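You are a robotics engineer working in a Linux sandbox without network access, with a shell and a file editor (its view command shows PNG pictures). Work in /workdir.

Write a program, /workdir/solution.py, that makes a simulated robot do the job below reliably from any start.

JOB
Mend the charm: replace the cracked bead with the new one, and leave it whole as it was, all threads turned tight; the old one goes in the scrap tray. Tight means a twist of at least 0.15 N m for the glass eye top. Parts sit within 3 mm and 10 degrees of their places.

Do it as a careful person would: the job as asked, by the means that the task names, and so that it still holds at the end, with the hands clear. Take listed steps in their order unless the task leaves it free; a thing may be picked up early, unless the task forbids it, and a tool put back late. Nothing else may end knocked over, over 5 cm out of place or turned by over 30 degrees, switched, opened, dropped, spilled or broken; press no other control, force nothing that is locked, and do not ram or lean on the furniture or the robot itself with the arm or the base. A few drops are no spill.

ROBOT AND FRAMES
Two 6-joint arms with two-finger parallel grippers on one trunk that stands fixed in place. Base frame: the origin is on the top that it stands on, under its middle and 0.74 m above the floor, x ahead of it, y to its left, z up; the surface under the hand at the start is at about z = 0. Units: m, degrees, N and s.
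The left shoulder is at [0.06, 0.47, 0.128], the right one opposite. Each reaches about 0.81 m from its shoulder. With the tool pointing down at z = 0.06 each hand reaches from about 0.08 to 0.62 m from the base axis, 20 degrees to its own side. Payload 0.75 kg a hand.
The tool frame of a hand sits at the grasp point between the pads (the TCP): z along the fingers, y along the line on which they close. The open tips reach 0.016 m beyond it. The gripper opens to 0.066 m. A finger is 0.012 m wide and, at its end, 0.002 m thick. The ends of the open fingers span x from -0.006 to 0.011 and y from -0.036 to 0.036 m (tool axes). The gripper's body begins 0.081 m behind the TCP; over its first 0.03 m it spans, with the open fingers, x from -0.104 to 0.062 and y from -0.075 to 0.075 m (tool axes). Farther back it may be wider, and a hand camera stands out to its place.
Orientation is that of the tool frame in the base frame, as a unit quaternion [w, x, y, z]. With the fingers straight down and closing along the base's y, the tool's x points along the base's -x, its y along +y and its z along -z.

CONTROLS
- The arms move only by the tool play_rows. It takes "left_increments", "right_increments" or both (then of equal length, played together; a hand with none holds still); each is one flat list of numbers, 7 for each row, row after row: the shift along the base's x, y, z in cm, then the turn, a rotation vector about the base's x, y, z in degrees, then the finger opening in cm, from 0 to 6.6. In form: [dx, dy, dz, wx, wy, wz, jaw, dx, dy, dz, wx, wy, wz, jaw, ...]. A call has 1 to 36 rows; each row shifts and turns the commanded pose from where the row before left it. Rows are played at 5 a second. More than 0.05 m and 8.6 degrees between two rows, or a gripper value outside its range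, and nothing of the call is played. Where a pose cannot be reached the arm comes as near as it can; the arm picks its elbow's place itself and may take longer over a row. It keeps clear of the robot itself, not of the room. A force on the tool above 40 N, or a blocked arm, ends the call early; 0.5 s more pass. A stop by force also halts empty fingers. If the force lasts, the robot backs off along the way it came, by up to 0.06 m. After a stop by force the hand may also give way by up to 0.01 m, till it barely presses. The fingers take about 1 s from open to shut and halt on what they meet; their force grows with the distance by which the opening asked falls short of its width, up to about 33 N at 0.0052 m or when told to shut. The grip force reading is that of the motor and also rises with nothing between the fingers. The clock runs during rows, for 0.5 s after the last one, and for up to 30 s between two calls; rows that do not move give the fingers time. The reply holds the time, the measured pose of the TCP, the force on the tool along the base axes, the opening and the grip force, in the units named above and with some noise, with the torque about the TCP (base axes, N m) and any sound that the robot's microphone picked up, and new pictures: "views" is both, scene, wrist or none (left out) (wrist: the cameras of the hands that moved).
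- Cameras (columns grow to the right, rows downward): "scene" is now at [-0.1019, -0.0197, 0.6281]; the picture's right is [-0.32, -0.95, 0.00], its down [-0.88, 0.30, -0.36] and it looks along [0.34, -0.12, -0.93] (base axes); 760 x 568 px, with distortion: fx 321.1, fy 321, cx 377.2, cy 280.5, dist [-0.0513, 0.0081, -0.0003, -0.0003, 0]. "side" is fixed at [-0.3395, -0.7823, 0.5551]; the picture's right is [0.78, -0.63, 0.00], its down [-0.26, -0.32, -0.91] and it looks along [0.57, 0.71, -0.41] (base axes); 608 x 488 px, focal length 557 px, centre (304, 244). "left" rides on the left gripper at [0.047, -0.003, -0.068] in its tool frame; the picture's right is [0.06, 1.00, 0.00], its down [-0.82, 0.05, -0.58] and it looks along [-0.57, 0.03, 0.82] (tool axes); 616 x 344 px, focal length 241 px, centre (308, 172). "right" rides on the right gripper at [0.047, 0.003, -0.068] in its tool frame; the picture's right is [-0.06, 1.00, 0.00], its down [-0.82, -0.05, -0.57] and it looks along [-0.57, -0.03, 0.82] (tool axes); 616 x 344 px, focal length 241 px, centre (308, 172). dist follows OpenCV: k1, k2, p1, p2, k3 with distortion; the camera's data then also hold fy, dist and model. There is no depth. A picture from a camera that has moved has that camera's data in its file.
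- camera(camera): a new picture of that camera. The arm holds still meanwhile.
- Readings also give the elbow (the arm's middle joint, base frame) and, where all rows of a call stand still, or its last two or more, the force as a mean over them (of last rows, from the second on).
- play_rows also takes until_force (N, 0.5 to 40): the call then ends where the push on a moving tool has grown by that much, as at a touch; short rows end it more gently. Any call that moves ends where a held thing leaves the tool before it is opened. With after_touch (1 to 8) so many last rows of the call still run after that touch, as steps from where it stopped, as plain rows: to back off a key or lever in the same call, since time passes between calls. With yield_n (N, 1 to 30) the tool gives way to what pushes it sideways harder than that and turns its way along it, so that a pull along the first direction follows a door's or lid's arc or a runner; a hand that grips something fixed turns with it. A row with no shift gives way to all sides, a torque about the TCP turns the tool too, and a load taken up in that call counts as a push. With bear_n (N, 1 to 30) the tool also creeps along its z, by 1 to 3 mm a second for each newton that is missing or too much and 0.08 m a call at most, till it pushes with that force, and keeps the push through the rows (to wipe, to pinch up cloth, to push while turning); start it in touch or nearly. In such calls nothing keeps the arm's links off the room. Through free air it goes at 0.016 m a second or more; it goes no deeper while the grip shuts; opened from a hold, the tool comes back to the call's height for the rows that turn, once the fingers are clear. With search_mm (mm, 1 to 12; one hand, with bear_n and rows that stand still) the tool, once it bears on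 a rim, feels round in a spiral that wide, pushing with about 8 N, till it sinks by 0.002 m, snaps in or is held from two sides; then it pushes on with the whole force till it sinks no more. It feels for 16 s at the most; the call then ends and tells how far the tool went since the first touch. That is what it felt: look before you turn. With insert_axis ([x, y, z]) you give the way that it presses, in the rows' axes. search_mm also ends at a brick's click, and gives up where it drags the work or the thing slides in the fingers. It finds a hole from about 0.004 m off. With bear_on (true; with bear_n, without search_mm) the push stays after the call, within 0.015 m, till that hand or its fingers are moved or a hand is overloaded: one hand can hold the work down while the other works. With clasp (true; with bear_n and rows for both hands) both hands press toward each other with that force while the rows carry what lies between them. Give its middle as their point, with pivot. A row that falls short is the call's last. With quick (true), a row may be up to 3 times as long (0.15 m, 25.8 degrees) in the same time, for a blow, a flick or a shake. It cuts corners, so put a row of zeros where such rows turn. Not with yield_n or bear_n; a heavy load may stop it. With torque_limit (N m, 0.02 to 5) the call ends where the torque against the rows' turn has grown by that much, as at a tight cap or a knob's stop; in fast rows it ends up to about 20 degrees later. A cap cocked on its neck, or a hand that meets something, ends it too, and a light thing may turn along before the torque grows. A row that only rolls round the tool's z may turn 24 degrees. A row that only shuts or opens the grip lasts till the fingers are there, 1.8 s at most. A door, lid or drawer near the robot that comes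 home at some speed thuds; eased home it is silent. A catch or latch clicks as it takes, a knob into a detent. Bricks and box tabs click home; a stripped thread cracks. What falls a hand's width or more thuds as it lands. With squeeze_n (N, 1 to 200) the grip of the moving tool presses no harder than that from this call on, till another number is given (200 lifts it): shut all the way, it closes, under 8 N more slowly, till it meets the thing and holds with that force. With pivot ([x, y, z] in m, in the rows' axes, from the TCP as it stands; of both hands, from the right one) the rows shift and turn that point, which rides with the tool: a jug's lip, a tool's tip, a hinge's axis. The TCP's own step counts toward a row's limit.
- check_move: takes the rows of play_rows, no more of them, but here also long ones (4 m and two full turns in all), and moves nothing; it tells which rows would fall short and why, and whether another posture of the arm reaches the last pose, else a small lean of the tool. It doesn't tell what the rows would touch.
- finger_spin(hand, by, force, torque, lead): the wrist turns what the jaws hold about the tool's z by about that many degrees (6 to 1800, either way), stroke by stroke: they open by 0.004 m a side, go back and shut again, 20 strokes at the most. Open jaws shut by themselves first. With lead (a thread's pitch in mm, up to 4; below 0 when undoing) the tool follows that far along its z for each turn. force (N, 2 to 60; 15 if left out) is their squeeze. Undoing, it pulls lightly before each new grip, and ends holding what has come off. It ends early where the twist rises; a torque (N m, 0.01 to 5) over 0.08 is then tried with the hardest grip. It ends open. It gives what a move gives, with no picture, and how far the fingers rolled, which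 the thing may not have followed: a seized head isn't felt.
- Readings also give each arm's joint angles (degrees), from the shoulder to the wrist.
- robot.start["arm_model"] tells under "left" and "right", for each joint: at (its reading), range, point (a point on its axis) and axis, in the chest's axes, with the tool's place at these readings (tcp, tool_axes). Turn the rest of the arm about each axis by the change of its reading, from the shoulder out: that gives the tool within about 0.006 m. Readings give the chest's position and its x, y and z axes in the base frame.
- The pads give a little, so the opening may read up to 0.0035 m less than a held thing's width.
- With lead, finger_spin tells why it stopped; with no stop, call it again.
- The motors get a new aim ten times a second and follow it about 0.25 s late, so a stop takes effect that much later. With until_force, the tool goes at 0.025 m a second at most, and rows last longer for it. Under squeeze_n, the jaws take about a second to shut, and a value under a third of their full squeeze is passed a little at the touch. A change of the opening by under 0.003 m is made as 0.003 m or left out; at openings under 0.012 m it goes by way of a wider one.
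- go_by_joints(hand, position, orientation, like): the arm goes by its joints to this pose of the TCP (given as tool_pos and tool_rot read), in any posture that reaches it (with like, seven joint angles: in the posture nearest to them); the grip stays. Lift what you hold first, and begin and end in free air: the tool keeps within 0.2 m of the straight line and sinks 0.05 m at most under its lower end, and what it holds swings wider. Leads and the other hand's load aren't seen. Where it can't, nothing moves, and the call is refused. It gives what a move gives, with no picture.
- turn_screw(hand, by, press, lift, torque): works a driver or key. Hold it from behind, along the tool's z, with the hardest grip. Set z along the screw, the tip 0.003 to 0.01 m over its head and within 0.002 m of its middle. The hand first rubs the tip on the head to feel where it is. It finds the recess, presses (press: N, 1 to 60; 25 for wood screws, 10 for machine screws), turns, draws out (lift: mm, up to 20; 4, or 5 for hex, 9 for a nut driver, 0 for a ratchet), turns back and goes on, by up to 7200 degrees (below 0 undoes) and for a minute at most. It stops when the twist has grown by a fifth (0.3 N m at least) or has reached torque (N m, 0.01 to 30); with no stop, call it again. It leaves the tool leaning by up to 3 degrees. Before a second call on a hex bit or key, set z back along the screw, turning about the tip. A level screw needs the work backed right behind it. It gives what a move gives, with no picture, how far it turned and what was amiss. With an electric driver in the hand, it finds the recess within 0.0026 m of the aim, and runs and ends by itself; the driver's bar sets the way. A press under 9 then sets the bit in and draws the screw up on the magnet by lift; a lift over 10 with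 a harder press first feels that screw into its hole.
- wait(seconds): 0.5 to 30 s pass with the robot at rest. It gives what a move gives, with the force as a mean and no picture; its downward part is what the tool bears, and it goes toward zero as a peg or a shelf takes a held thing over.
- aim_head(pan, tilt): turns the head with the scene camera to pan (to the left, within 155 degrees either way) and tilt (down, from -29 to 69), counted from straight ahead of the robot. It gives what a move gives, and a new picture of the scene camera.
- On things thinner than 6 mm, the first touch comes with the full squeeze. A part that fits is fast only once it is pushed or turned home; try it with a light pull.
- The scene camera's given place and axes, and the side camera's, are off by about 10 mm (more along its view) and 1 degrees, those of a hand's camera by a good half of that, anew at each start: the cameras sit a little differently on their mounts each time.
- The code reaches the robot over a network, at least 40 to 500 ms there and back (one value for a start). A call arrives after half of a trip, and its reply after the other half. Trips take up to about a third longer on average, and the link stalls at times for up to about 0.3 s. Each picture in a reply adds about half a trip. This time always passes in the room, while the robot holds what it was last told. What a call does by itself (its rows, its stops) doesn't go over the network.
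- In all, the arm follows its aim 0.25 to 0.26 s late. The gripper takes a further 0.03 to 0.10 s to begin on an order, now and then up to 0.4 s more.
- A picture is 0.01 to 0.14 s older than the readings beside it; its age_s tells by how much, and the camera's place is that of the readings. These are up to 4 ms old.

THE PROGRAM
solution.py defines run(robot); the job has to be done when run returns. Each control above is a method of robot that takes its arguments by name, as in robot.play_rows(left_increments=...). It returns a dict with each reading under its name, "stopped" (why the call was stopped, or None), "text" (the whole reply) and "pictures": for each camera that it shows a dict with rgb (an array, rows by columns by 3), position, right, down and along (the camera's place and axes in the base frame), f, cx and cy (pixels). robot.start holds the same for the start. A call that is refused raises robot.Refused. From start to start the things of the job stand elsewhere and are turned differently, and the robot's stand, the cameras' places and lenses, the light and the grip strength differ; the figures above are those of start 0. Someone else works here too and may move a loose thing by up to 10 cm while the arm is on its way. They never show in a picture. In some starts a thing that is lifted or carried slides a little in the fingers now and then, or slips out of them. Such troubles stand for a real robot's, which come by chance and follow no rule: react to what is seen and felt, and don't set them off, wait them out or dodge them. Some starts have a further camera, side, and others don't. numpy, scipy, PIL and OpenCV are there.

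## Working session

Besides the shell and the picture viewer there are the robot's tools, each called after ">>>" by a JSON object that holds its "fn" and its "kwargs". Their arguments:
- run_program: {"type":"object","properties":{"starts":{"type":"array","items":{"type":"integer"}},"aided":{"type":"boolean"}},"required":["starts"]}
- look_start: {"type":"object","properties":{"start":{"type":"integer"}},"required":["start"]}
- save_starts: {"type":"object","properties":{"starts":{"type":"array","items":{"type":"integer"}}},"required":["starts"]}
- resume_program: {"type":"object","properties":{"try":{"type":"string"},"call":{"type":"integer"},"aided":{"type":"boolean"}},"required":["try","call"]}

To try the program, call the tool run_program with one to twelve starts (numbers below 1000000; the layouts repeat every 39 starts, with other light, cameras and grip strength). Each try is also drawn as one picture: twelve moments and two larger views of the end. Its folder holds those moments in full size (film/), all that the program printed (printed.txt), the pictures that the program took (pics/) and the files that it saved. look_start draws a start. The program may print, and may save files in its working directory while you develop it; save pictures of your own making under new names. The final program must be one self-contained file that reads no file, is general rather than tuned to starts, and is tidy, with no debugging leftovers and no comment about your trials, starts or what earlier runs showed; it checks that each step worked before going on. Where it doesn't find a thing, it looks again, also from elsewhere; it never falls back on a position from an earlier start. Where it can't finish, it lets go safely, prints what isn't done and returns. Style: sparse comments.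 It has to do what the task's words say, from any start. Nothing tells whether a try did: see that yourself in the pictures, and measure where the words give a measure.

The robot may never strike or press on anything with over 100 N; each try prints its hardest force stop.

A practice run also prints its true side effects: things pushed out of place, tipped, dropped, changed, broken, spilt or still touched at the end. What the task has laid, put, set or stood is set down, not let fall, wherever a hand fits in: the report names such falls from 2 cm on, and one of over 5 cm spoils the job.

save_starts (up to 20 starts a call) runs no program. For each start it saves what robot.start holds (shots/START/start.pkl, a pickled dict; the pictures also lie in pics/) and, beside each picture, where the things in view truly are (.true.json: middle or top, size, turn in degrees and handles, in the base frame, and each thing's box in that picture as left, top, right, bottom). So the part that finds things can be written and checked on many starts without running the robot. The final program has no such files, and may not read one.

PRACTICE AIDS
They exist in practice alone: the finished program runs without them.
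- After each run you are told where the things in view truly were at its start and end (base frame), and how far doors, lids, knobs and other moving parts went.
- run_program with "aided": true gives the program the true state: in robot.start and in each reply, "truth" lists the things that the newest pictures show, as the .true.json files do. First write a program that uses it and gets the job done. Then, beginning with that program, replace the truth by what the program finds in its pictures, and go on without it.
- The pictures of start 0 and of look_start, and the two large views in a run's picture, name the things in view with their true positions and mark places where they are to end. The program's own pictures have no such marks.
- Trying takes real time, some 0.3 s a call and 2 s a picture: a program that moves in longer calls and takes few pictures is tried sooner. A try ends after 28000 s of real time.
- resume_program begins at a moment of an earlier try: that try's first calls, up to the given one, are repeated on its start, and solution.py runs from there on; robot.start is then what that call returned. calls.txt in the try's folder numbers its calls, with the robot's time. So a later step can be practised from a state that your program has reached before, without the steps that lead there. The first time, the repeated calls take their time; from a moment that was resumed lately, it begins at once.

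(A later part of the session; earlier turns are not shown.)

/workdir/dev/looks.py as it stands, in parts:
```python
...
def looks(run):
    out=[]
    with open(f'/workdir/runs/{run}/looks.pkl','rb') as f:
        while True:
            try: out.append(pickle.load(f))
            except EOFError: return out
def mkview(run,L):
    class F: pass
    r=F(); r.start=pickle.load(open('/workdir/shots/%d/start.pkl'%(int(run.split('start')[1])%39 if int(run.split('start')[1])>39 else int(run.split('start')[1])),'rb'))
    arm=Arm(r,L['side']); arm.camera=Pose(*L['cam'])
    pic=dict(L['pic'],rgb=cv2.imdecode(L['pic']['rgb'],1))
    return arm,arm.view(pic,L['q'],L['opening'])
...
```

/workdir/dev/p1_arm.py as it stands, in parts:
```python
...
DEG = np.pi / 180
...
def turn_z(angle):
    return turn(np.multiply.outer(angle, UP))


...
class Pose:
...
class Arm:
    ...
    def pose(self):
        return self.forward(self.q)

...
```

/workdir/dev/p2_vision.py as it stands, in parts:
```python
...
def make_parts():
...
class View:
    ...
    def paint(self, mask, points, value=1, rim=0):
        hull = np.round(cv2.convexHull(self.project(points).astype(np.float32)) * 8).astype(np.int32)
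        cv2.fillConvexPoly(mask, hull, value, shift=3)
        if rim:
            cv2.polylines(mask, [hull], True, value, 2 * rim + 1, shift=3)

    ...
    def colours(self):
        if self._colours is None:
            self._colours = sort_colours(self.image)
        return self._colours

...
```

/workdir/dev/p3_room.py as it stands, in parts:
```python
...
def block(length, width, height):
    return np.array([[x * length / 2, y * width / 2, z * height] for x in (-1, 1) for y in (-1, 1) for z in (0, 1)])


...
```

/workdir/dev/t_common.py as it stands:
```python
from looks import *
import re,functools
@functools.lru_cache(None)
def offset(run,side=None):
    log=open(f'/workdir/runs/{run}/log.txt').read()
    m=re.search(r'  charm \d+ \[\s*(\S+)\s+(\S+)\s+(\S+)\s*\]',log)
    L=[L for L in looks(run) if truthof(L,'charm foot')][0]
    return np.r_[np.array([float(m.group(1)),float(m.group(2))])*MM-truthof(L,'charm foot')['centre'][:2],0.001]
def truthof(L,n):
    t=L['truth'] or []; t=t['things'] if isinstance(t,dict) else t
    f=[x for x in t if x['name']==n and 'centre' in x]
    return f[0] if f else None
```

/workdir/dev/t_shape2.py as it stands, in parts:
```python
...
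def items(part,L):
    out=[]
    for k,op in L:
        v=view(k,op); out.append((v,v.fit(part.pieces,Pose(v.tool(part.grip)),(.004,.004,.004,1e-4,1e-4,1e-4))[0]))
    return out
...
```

View /tmp/m.png

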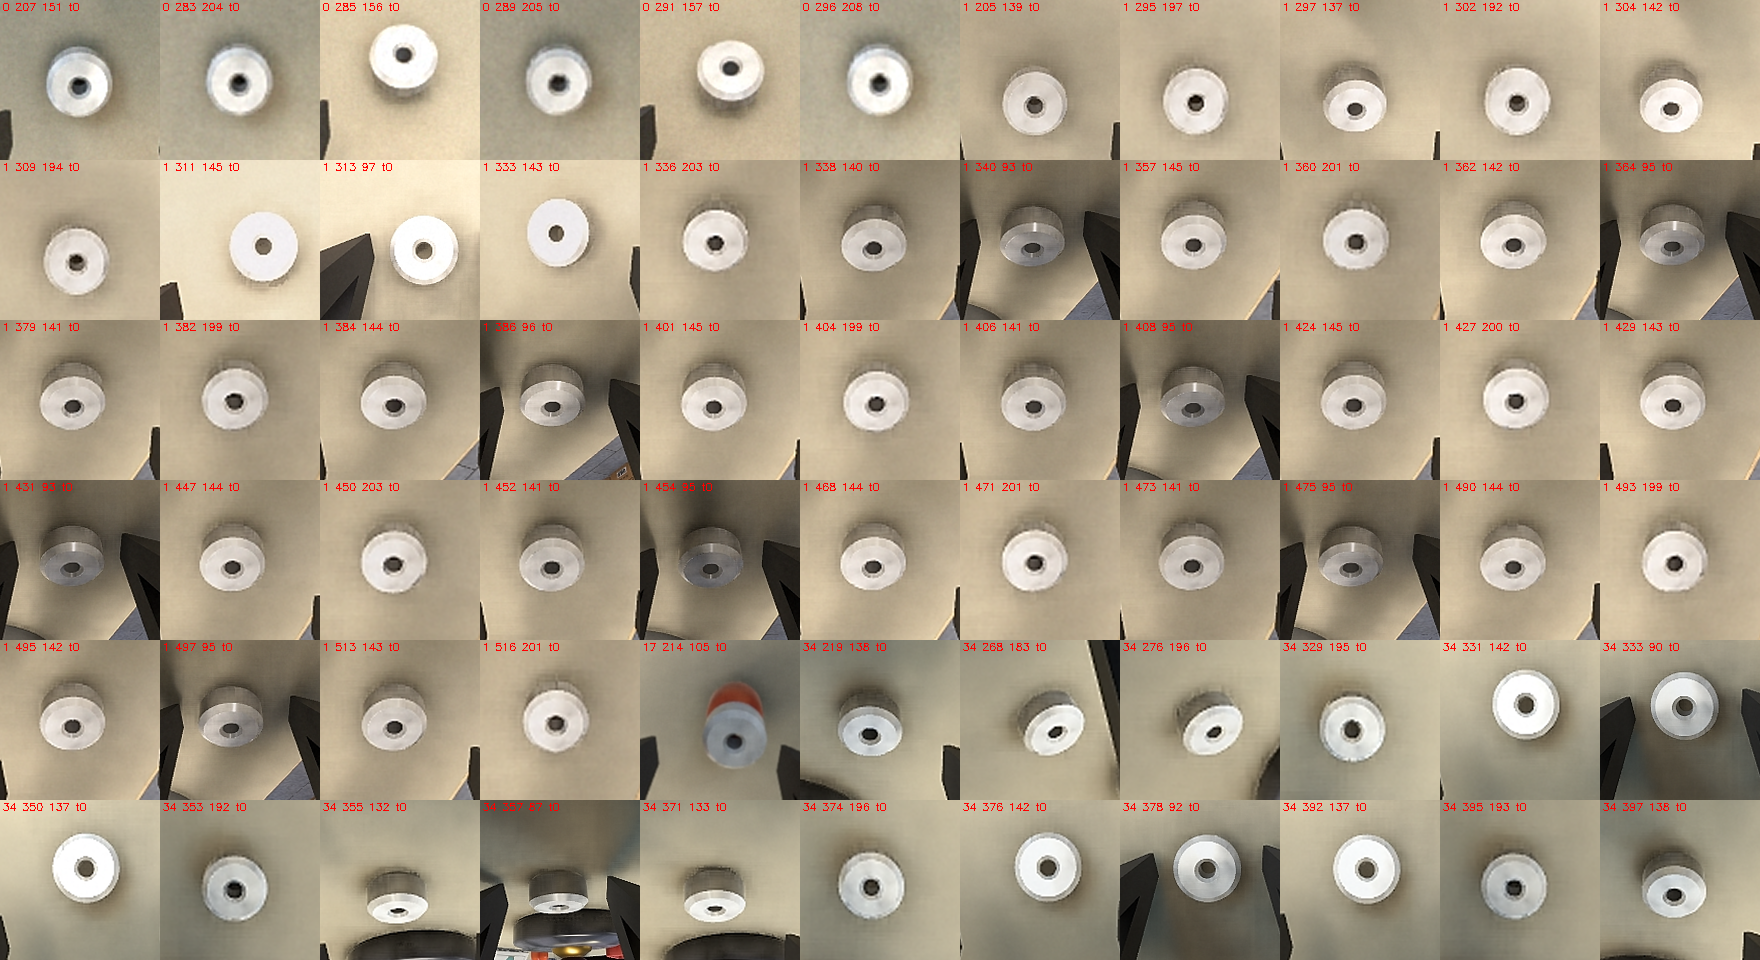

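```bash
cd /workdir && grep -v "^   lower" runs/017_start17/log.txt | cut -c1-170 | awk '/== call 1[45]/{f=1} f' | head -44; grep -v "^   lower" runs/017_start5/log.txt | cut -c1-170 | awk '/== call 2[45]/{f=1} f' | head -60;  python3 dev/looks.py 3 017_start17:190-194 017_start17:226-229 017_start5:216-219 017_start6:240-246 017_start5:255-285
```

```text
== call 150 clock 241.40 [('new ', 'table'), ('glas', 'hand')]
park glass eye top left [-30.  195.2  40.7] 0.21 0.10
  held glass eye top [-0.2 -0.1  3.6] [0.  0.2] 1.00 41.60
set down glass eye top False -2.72 [0.2 2.4 8.9]
  see glass eye top 14 0.73 [-33.2 195.5  33.9] [-0.  0.  1.] 3.08 ([-0.026, 0.209, 0.03], 39.0, 0)
== call 165 clock 260.80 [('new ', 'table'), ('glas', 'table')]
grasp carnelian bead left 0.01 0.00
  charm 0 [ 85.6 174.5   0.8] [-0.1 -0.4] 0.83
  charm 0 [ 85.4 173.7   0.3] [-0.2 -0.3] 0.83
grip carnelian bead 22.40 [ 0.2 -0.9  0.6]
  held carnelian bead [ 2.9 -0.1 11.5] [0.4 0.1] 0.84 22.40
  charm 0 [ 85.6 175.4   0.7] [ 0.  -0.5] 0.89
== call 175 clock 277.10 [('new ', 'table'), ('carn', 'hand'), ('glas', 'table')]
park carnelian bead left [242.4 313.1  24.5] 0.39 0.06
  held carnelian bead [ 2.8 -0.  11.8] [0.4 0.1] 0.93 22.40
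set down carnelian bead False -0.77 [-3.1  2.3 14.2]
  see carnelian bead 22 0.95 [187.6 187.   19.2] [ 1.  -0.1  0.1] 86.04 ([0.233, 0.323, 0.013], -58.0, 0)
== call 187 clock 293.00 [('new ', 'table'), ('carn', 'table'), ('glas', 'table')]
grasp white spacer left 0.01 0.00
  charm 0 [ 85.8 175.    0.4] [-0.1 -0.3] 0.87
  charm 0 [ 85.6 174.1   0.1] [-0.  -0.3] 0.88
grip white spacer 22.60 [-0.6  0.4  1.2]
  held white spacer [ 1.6 -0.1 10.6] [0.5 0. ] 0.81 22.60
  charm 0 [ 85.6 175.4   0.6] [-0.  -0.3] 0.86
== call 198 clock 311.50 [('new ', 'table'), ('whit', 'hand'), ('carn', 'table'), ('glas', 'table')]
park white spacer left [241.3 314.   16.6] 0.54 0.06
  held white spacer [ 1.4  0.1 11.2] [0.5 0. ] 0.95 22.60
set down white spacer False -1.22 [-1.4  0.5 24.9]
  see white spacer 13 0.54 [245.6 307.8  10. ] [ 0.6 -0.8 -0.2] 104.20 ([0.236, 0.32, 0.032], -51.0, 0)
== call 214 clock 331.50 [('new ', 'table'), ('whit', 'table'), ('carn', 'table'), ('glas', 'table')]
find white spacer [array([252.3, 330.2,  14. ]), array([ 67.8, 163.1,  14. ]), array([ -6.5, 228.2,  14. ]), array([118. , 227.2,  14. ]), array([  7.2, -49.8,  14. ]), a
== call 216 clock 336.00 [('new ', 'table'), ('whit', 'table'), ('carn', 'table'), ('glas', 'table')]
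grasp cracked bead left 0.01 0.00
  charm 0 [ 85.7 175.7   0.4] [-0.1 -0.4] 0.88
  charm 0 [ 85.7 174.3  -0.7] [-0.1 -0.5] 0.92
grip cracked bead 30.00 [ 0.3 -1.6  1.8]
  held cracked bead [ 3.  -0.2  7.8] [-0.3 -0.8] 0.65 30.00
  charm 0 [ 85.7 176.4   0.4] [-0.1 -0.5] 0.88
== call 224 clock 355.60 [('crac', 'hand'), ('new ', 'table'), ('whit', 'table'), ('carn', 'table'), ('glas', 'table')]
  held cracked bead [ 2.6 -0.2  8.4] [ 0.2 -0.4] 0.92 30.00
tray [0.2 0.1 0. ] 113.59 0.56
  held cracked bead [ 2.4 -0.2  8.6] [ 0.2 -0.4] 0.89 30.00
tray [0.2 0.1 0. ] 114.45 0.52
  held cracked bead [ 3.2 -0.1  7.7] [-0.5 -0.6] 0.89 30.00
== call 241 clock 446.20 [('crac', 'hand'), ('new ', 'table'), ('whit', 'table'), ('carn', 'table'), ('glas', 'table')]
  held cracked bead [2.2 0.1 6.8] [ 0.2 -0.2] 0.92 30.10
tray [0.2 0.2 0. ] 120.00 0.55
  held cracked bead [2.3 0.1 6.7] [-0.1 -0. ] 0.83 30.10
tray [0.2 0.1 0. ] 117.42 0.52
  held cracked bead [1.9 0.  7. ] [0.3 0.4] 0.86 30.10
tray [0.1 0.2 0. ] 115.70 0.46
tray [0.1 0.2 0. ] 116.56 1.00
charm [ 0.2 -0.   0. ] 0.80
TROUBLE the tray is not where it was at call 249
== call 249 clock 459.80 [('crac', 'hand'), ('new ', 'table'), ('whit', 'table'), ('carn', 'table'), ('glas', 'table')]
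  held cracked bead [2.1 0.1 6.8] [ 0.3 -0.2] 0.91 30.10
tray [0.1 0.2 0. ] 113.59 0.52
  held cracked bead [2.1 0.1 6.8] [ 0.1 -0.2] 0.91 30.10
tray [0.2 0.2 0. ] 117.89 0.56
  held cracked bead [2.3 0.1 6.6] [-0.3 -0.1] 0.92 30.10
tray [0.2 0.1 0. ] 113.13 0.53
TROUBLE the tray is not where it was at call 255
== call 256 clock 474.10 [('crac', 'hand'), ('new ', 'table'), ('whit', 'table'), ('carn', 'table'), ('glas', 'table')]
  held cracked bead [ 2.  -0.1  6.9] [0.6 0.7] 0.88 30.10
tray [0.1 0.2 0. ] 113.13 0.46
   !! call 259 play_rows stopped in row 18 (left hand): the held thing left the tool; the commanded pose is now the measured one ['heard: thud']
stop clock: 481.8
left_tool_pos: [0.2658, 0.4745, 0.328]
left_tool_rot: [-0.008, -0.017, 1.0, 0.016]
left_contact_force: [-0.3, -0.8, -2.2]
left_ft_torque: [0.0, -0.11, 0.0]
left_opening: 0.0
left_finger_force: 18.0
left_joint angles: [0.4, -25.0, 0.0, 95.0, -1.8, 111.0, 1.6]
left_elbow: [-0.0129, 0.471, stopped in row 18 (left hand): the held thing left the tool; the commanded pose is now the measured one
TROUBLE the cracked bead has slipped out of the fingers at call 260
== call 262 clock 486.80 [('crac', 'table'), ('new ', 'table'), ('whit', 'table'), ('carn', 'table'), ('glas', 'table')]
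find cracked bead [array([295.5, 261. ,  14. ])]
== call 263 clock 488.10 [('crac', 'table'), ('new ', 'table'), ('whit', 'table'), ('carn', 'table'), ('glas', 'table')]
  see cracked bead 3 0.98 [292.1 251.1  14. ] [0. 0. 1.] 0.00 ([0.282, 0.256, 0.016], 0.0, 79)
grasp cracked bead left 0.01 0.00
  see cracked bead 3 0.95 [292.8 251.1  15.3] [ 0. -0.  1.] 0.00 ([0.282, 0.256, 0.016], 0.0, 79)
  see cracked bead 3 0.90 [293.3 250.3  16.5] [-0.  0.  1.] 0.00 ([0.282, 0.256, 0.016], 0.0, 79)
grip cracked bead 30.20 [ 0.7 -1.   0.5]
  held cracked bead [4.5 0.3 8. ] [  6.5 -25.3] 0.75 30.20
== call 273 clock 506.10 [('crac', 'hand'), ('new ', 'table'), ('whit', 'table'), ('carn', 'table'), ('glas', 'table')]
  held cracked bead [4.6 0.3 7.9] [19.7  7. ] 0.71 30.20
tray [0.1 0.2 0. ] 118.28 0.46
   !! call 276 play_rows stopped in row 12 (left hand): the held thing left the tool; the commanded pose is now the measured one ['heard: thud']
stop clock: 513.3
left_tool_pos: [0.3056, 0.3404, 0.2529]
left_tool_rot: [-0.005, 0.227, 0.974, 0.018]
left_contact_force: [0.0, 0.5, -0.9]
left_ft_torque: [-0.04, -0.1, -0.02]
left_opening: 0.0
left_finger_force: 23.5
left_joint angles: [29.2, -14.5, 0.0, 100.9, -1.8, 94.8, 2.8]
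left_elbow: [0.0449, 0.4 stopped in row 12 (left hand): the held thing left the tool; the commanded pose is now the measured one
TROUBLE the cracked bead has slipped out of the fingers at call 277
== call 279 clock 518.30 [('crac', 'table'), ('new ', 'table'), ('whit', 'table'), ('carn', 'table'), ('glas', 'table')]
find cracked bead [array([348.6, 235.4,  14. ])]
== call 281 clock 521.70 [('crac', 'table'), ('new ', 'table'), ('whit', 'table'), ('carn', 'table'), ('glas', 'table')]
  see cracked bead 3 1.06 [345. 227.  12.] [-0.  0.  1.] 0.00 ([0.334, 0.231, 0.015], -83.0, 0)
grasp cracked bead left 0.00 0.00
16
```

View /tmp/m.png

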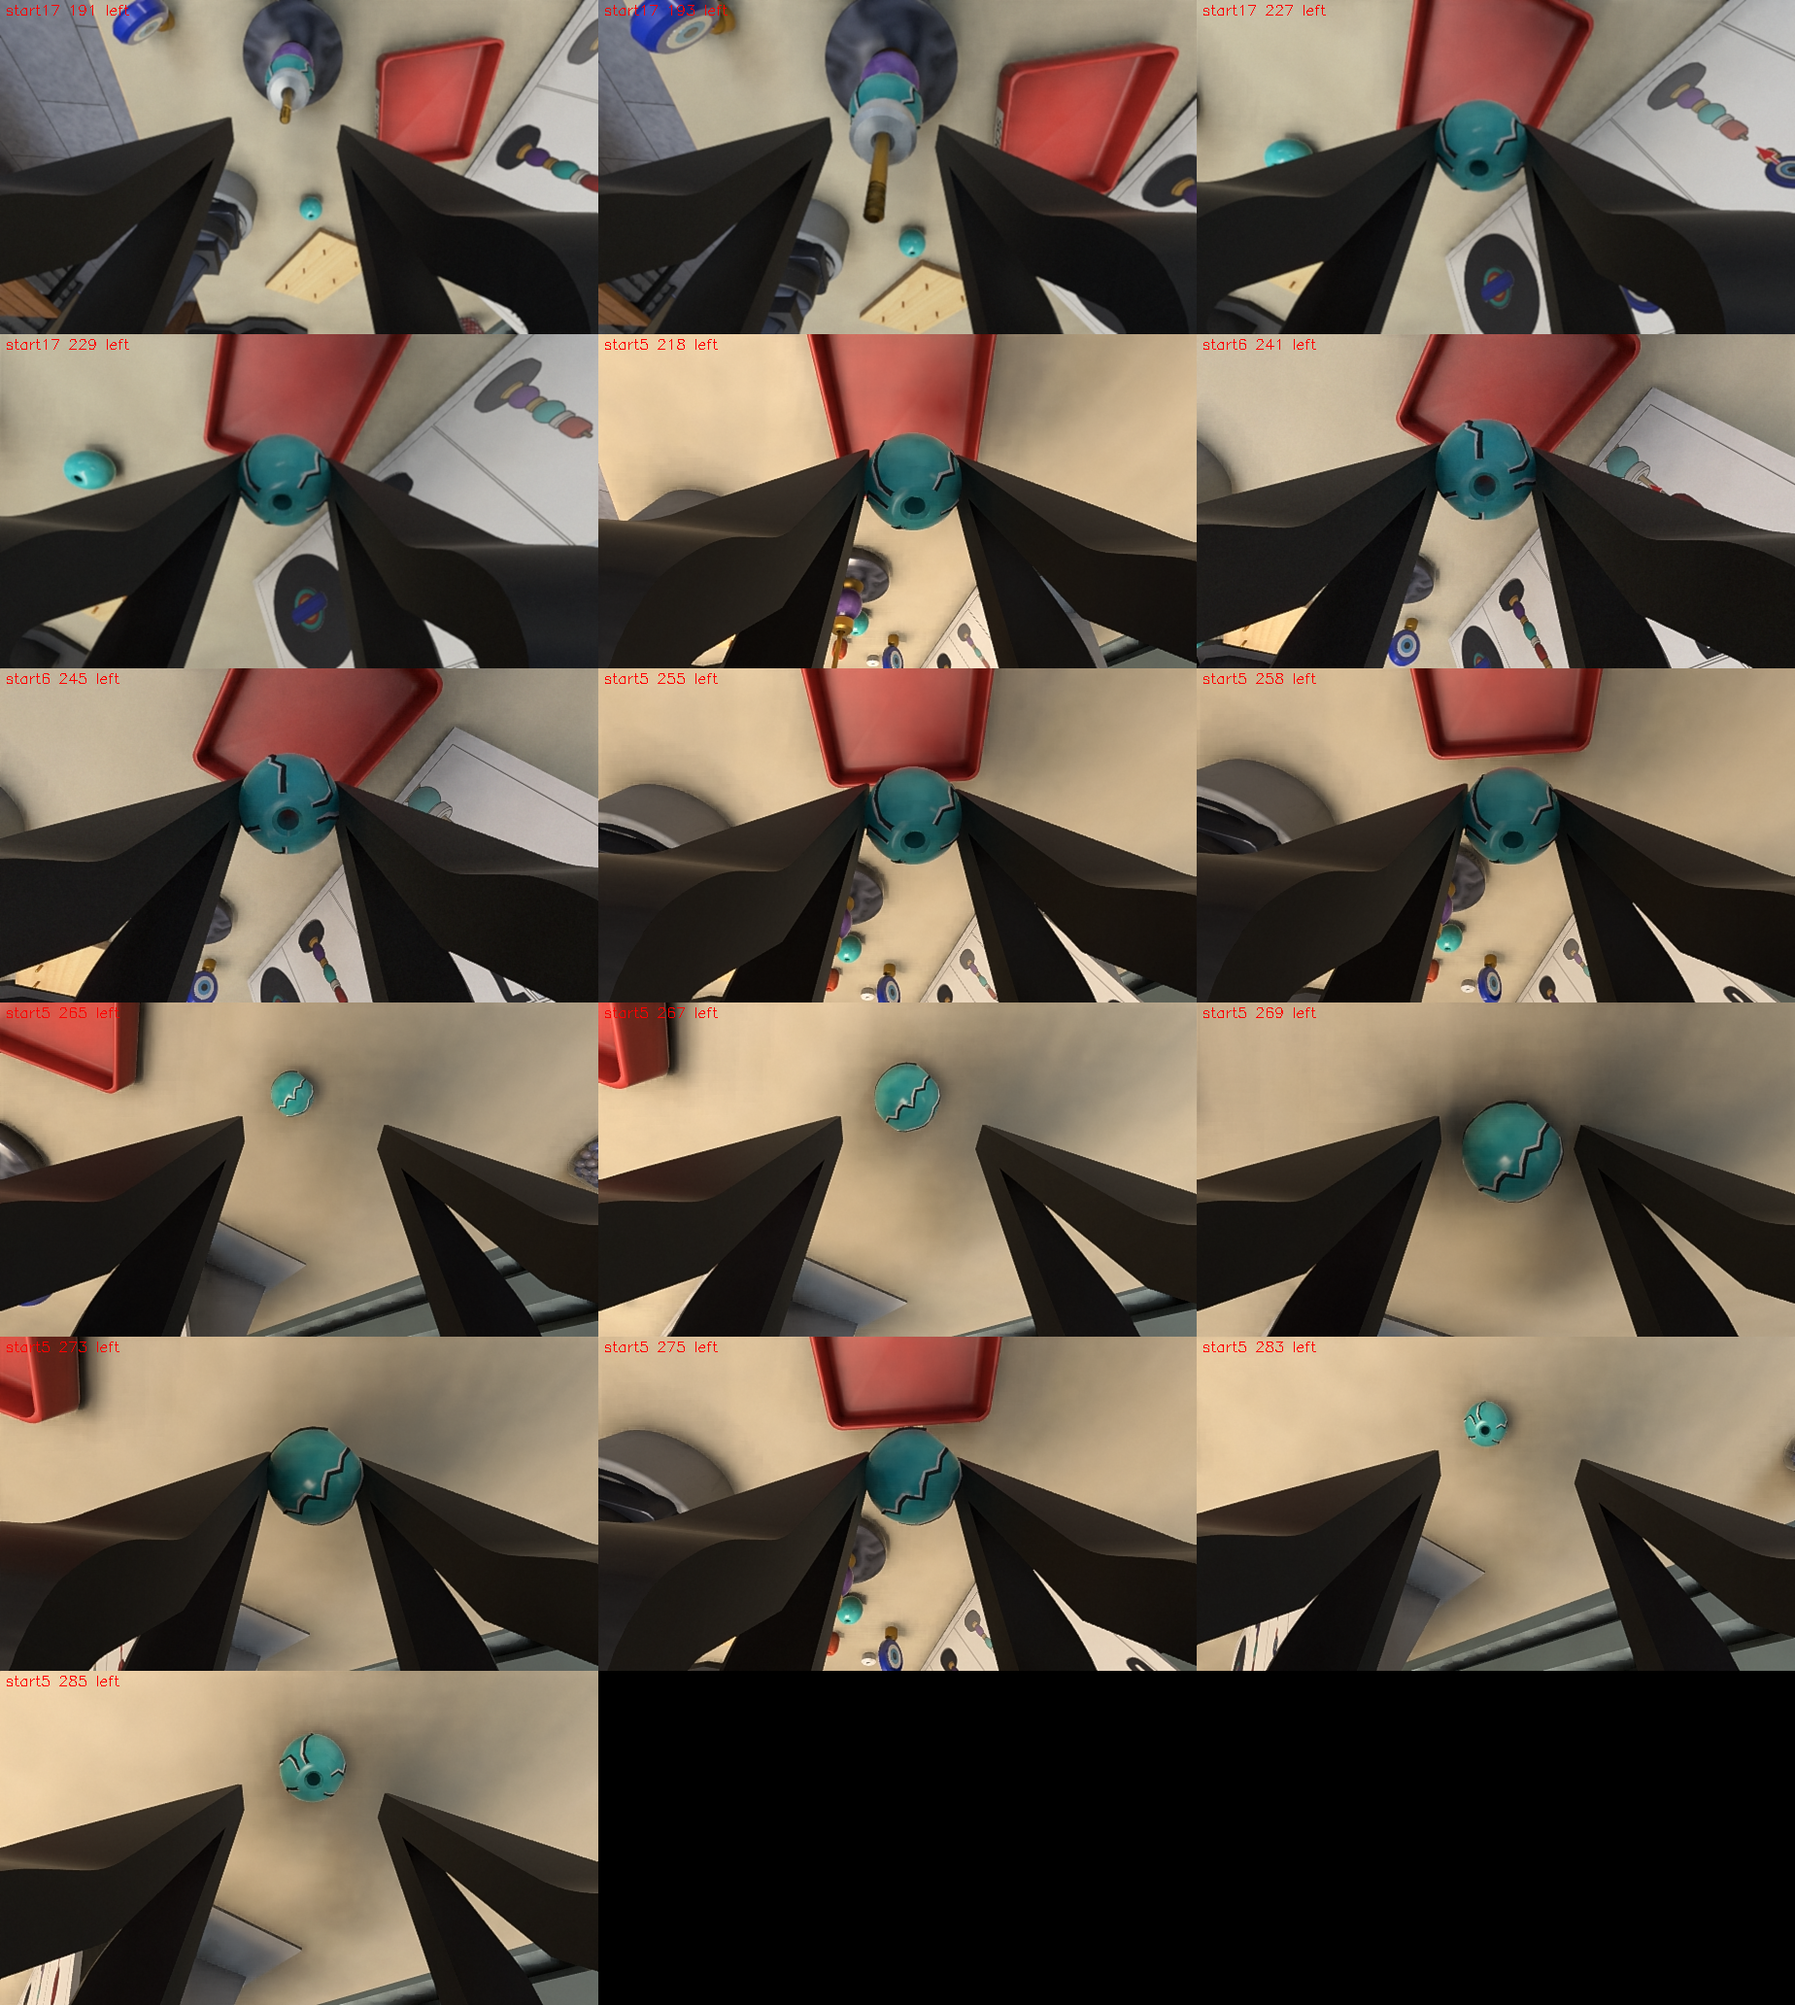

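```bash
cd /workdir && cat > dev/t_col2.py <<'E'
import sys,glob,json; sys.path.insert(0,'/workdir/dev')
from t_common import *
def relimg(image):
    smooth = cv2.GaussianBlur(image, (0, 0), 0.8) / 255
    hue, tint, light = np.moveaxis(cv2.cvtColor(smooth, cv2.COLOR_RGB2HSV), -1, 0)
    beige = (np.abs((hue-45+180)%360-180)<22)&(tint>0.07)&(tint<0.42)&(light>0.3)
    return smooth/np.median(smooth[beige] if beige.sum()>500 else smooth.reshape(-1,3),0)+0.02,hue,tint
c,nw,sp,ca,top=make_parts()
for run in sorted(glob.glob('/workdir/runs/017_*')):
    run=run.split('/')[-1]; out={'carn':[], 'tray':[]}
    for L in looks(run)[::3]:
        arm,v=mkview(run,L); rel_,hue,tint=relimg(v.image)
        red=(v.colours['red']>0.5)&(v.hidden==0)&(tint>0.4)&(np.abs((hue-10+180)%360-180)<25)
        for n,key,pts in (('carnelian bead','carn',ca.points*0.7),('scrap tray','tray',block(0.11,0.09,0.01))):
            T=truthof(L,n)
            if not T or (key=='carn' and T['centre'][2]>0.03 and L['held']!=n): continue
            P=Pose(np.array(T['centre'])+offset(run),turn_z(T['yaw']*DEG))
            if ((P(pts)-v.pose.p)@v.pose.axis).min()<0.03: continue
            m=np.zeros_like(v.hidden); v.paint(m,P(pts)); m=(m>0)&red
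            if m.sum()>60: out[key].append(np.c_[rel_[m][:,1]/rel_[m][:,2],(hue[m]+180)%360-180,tint[m],v.colours['orange'][m]])
    for k,a in out.items():
        if a:
            a=np.vstack(a); np.set_printoptions(precision=2); print(run,k,len(a),'g/b',np.percentile(a[:,0],[2,10,50,90,98]),'hue',np.percentile(a[:,1],[2,10,50,90,98]),'tint',np.percentile(a[:,2],[10,50]),'%.2f'%a[:,3].mean())
E
python3 dev/t_col2.py
```

```text
017_start0 carn 2241 g/b [1.1  1.17 1.32 1.47 1.84] hue [ 7.81  9.78 13.17 15.37 16.24] tint [0.65 0.72] 0.99
017_start0 tray 77747 g/b [0.86 0.89 0.96 1.05 1.13] hue [1.3  2.29 4.21 5.86 7.01] tint [0.54 0.64] 0.76
017_start1 carn 4969 g/b [1.12 1.18 1.37 1.51 1.92] hue [ 4.8   8.73 15.17 17.43 18.76] tint [0.64 0.73] 0.97
017_start1 tray 72244 g/b [0.92 0.94 0.96 1.09 1.12] hue [3.37 3.61 4.05 4.58 5.75] tint [0.63 0.67] 0.99
017_start17 carn 2238 g/b [1.04 1.13 1.28 1.43 1.73] hue [ 4.9   9.37 12.44 14.99 15.8 ] tint [0.6  0.71] 0.92
017_start17 tray 207210 g/b [0.89 0.9  0.92 1.01 1.08] hue [1.48 2.06 3.34 4.27 4.81] tint [0.48 0.57] 0.40
017_start34 carn 958 g/b [1.12 1.17 1.28 1.46 1.5 ] hue [11.94 12.85 14.41 16.05 16.69] tint [0.6  0.68] 0.95
017_start34 tray 85308 g/b [0.89 0.9  0.93 1.07 1.12] hue [2.28 2.89 3.91 5.9  7.02] tint [0.51 0.65] 0.80
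017_start35 carn 2815 g/b [1.06 1.11 1.22 1.36 1.53] hue [ 3.75  8.38 11.96 13.49 14.17] tint [0.6 0.7] 0.94
017_start35 tray 49139 g/b [0.95 0.97 1.   1.02 1.04] hue [1.35 2.45 3.99 4.53 4.88] tint [0.65 0.69] 0.92
017_start5 carn 2407 g/b [1.23 1.31 1.49 1.72 1.99] hue [ 8.25  9.98 14.78 16.72 18.58] tint [0.7  0.79] 1.00
017_start5 tray 176240 g/b [0.9  0.91 0.92 1.05 1.14] hue [2.8  3.84 5.33 7.55 8.12] tint [0.54 0.64] 0.69
017_start6 carn 2014 g/b [1.1  1.23 1.47 1.69 2.09] hue [ 6.41  8.63 13.93 15.54 16.2 ] tint [0.68 0.78] 1.00
017_start6 tray 200333 g/b [0.88 0.9  0.93 0.99 1.08] hue [0.81 1.73 3.39 5.24 6.04] tint [0.5  0.57] 0.38
017_start8 carn 4112 g/b [1.11 1.25 1.45 1.63 2.12] hue [ 8.79 11.47 14.61 15.58 16.02] tint [0.69 0.77] 1.00
017_start8 tray 43130 g/b [0.93 0.94 0.97 1.08 1.13] hue [3.   3.68 4.62 6.08 7.62] tint [0.6  0.68] 0.94
```

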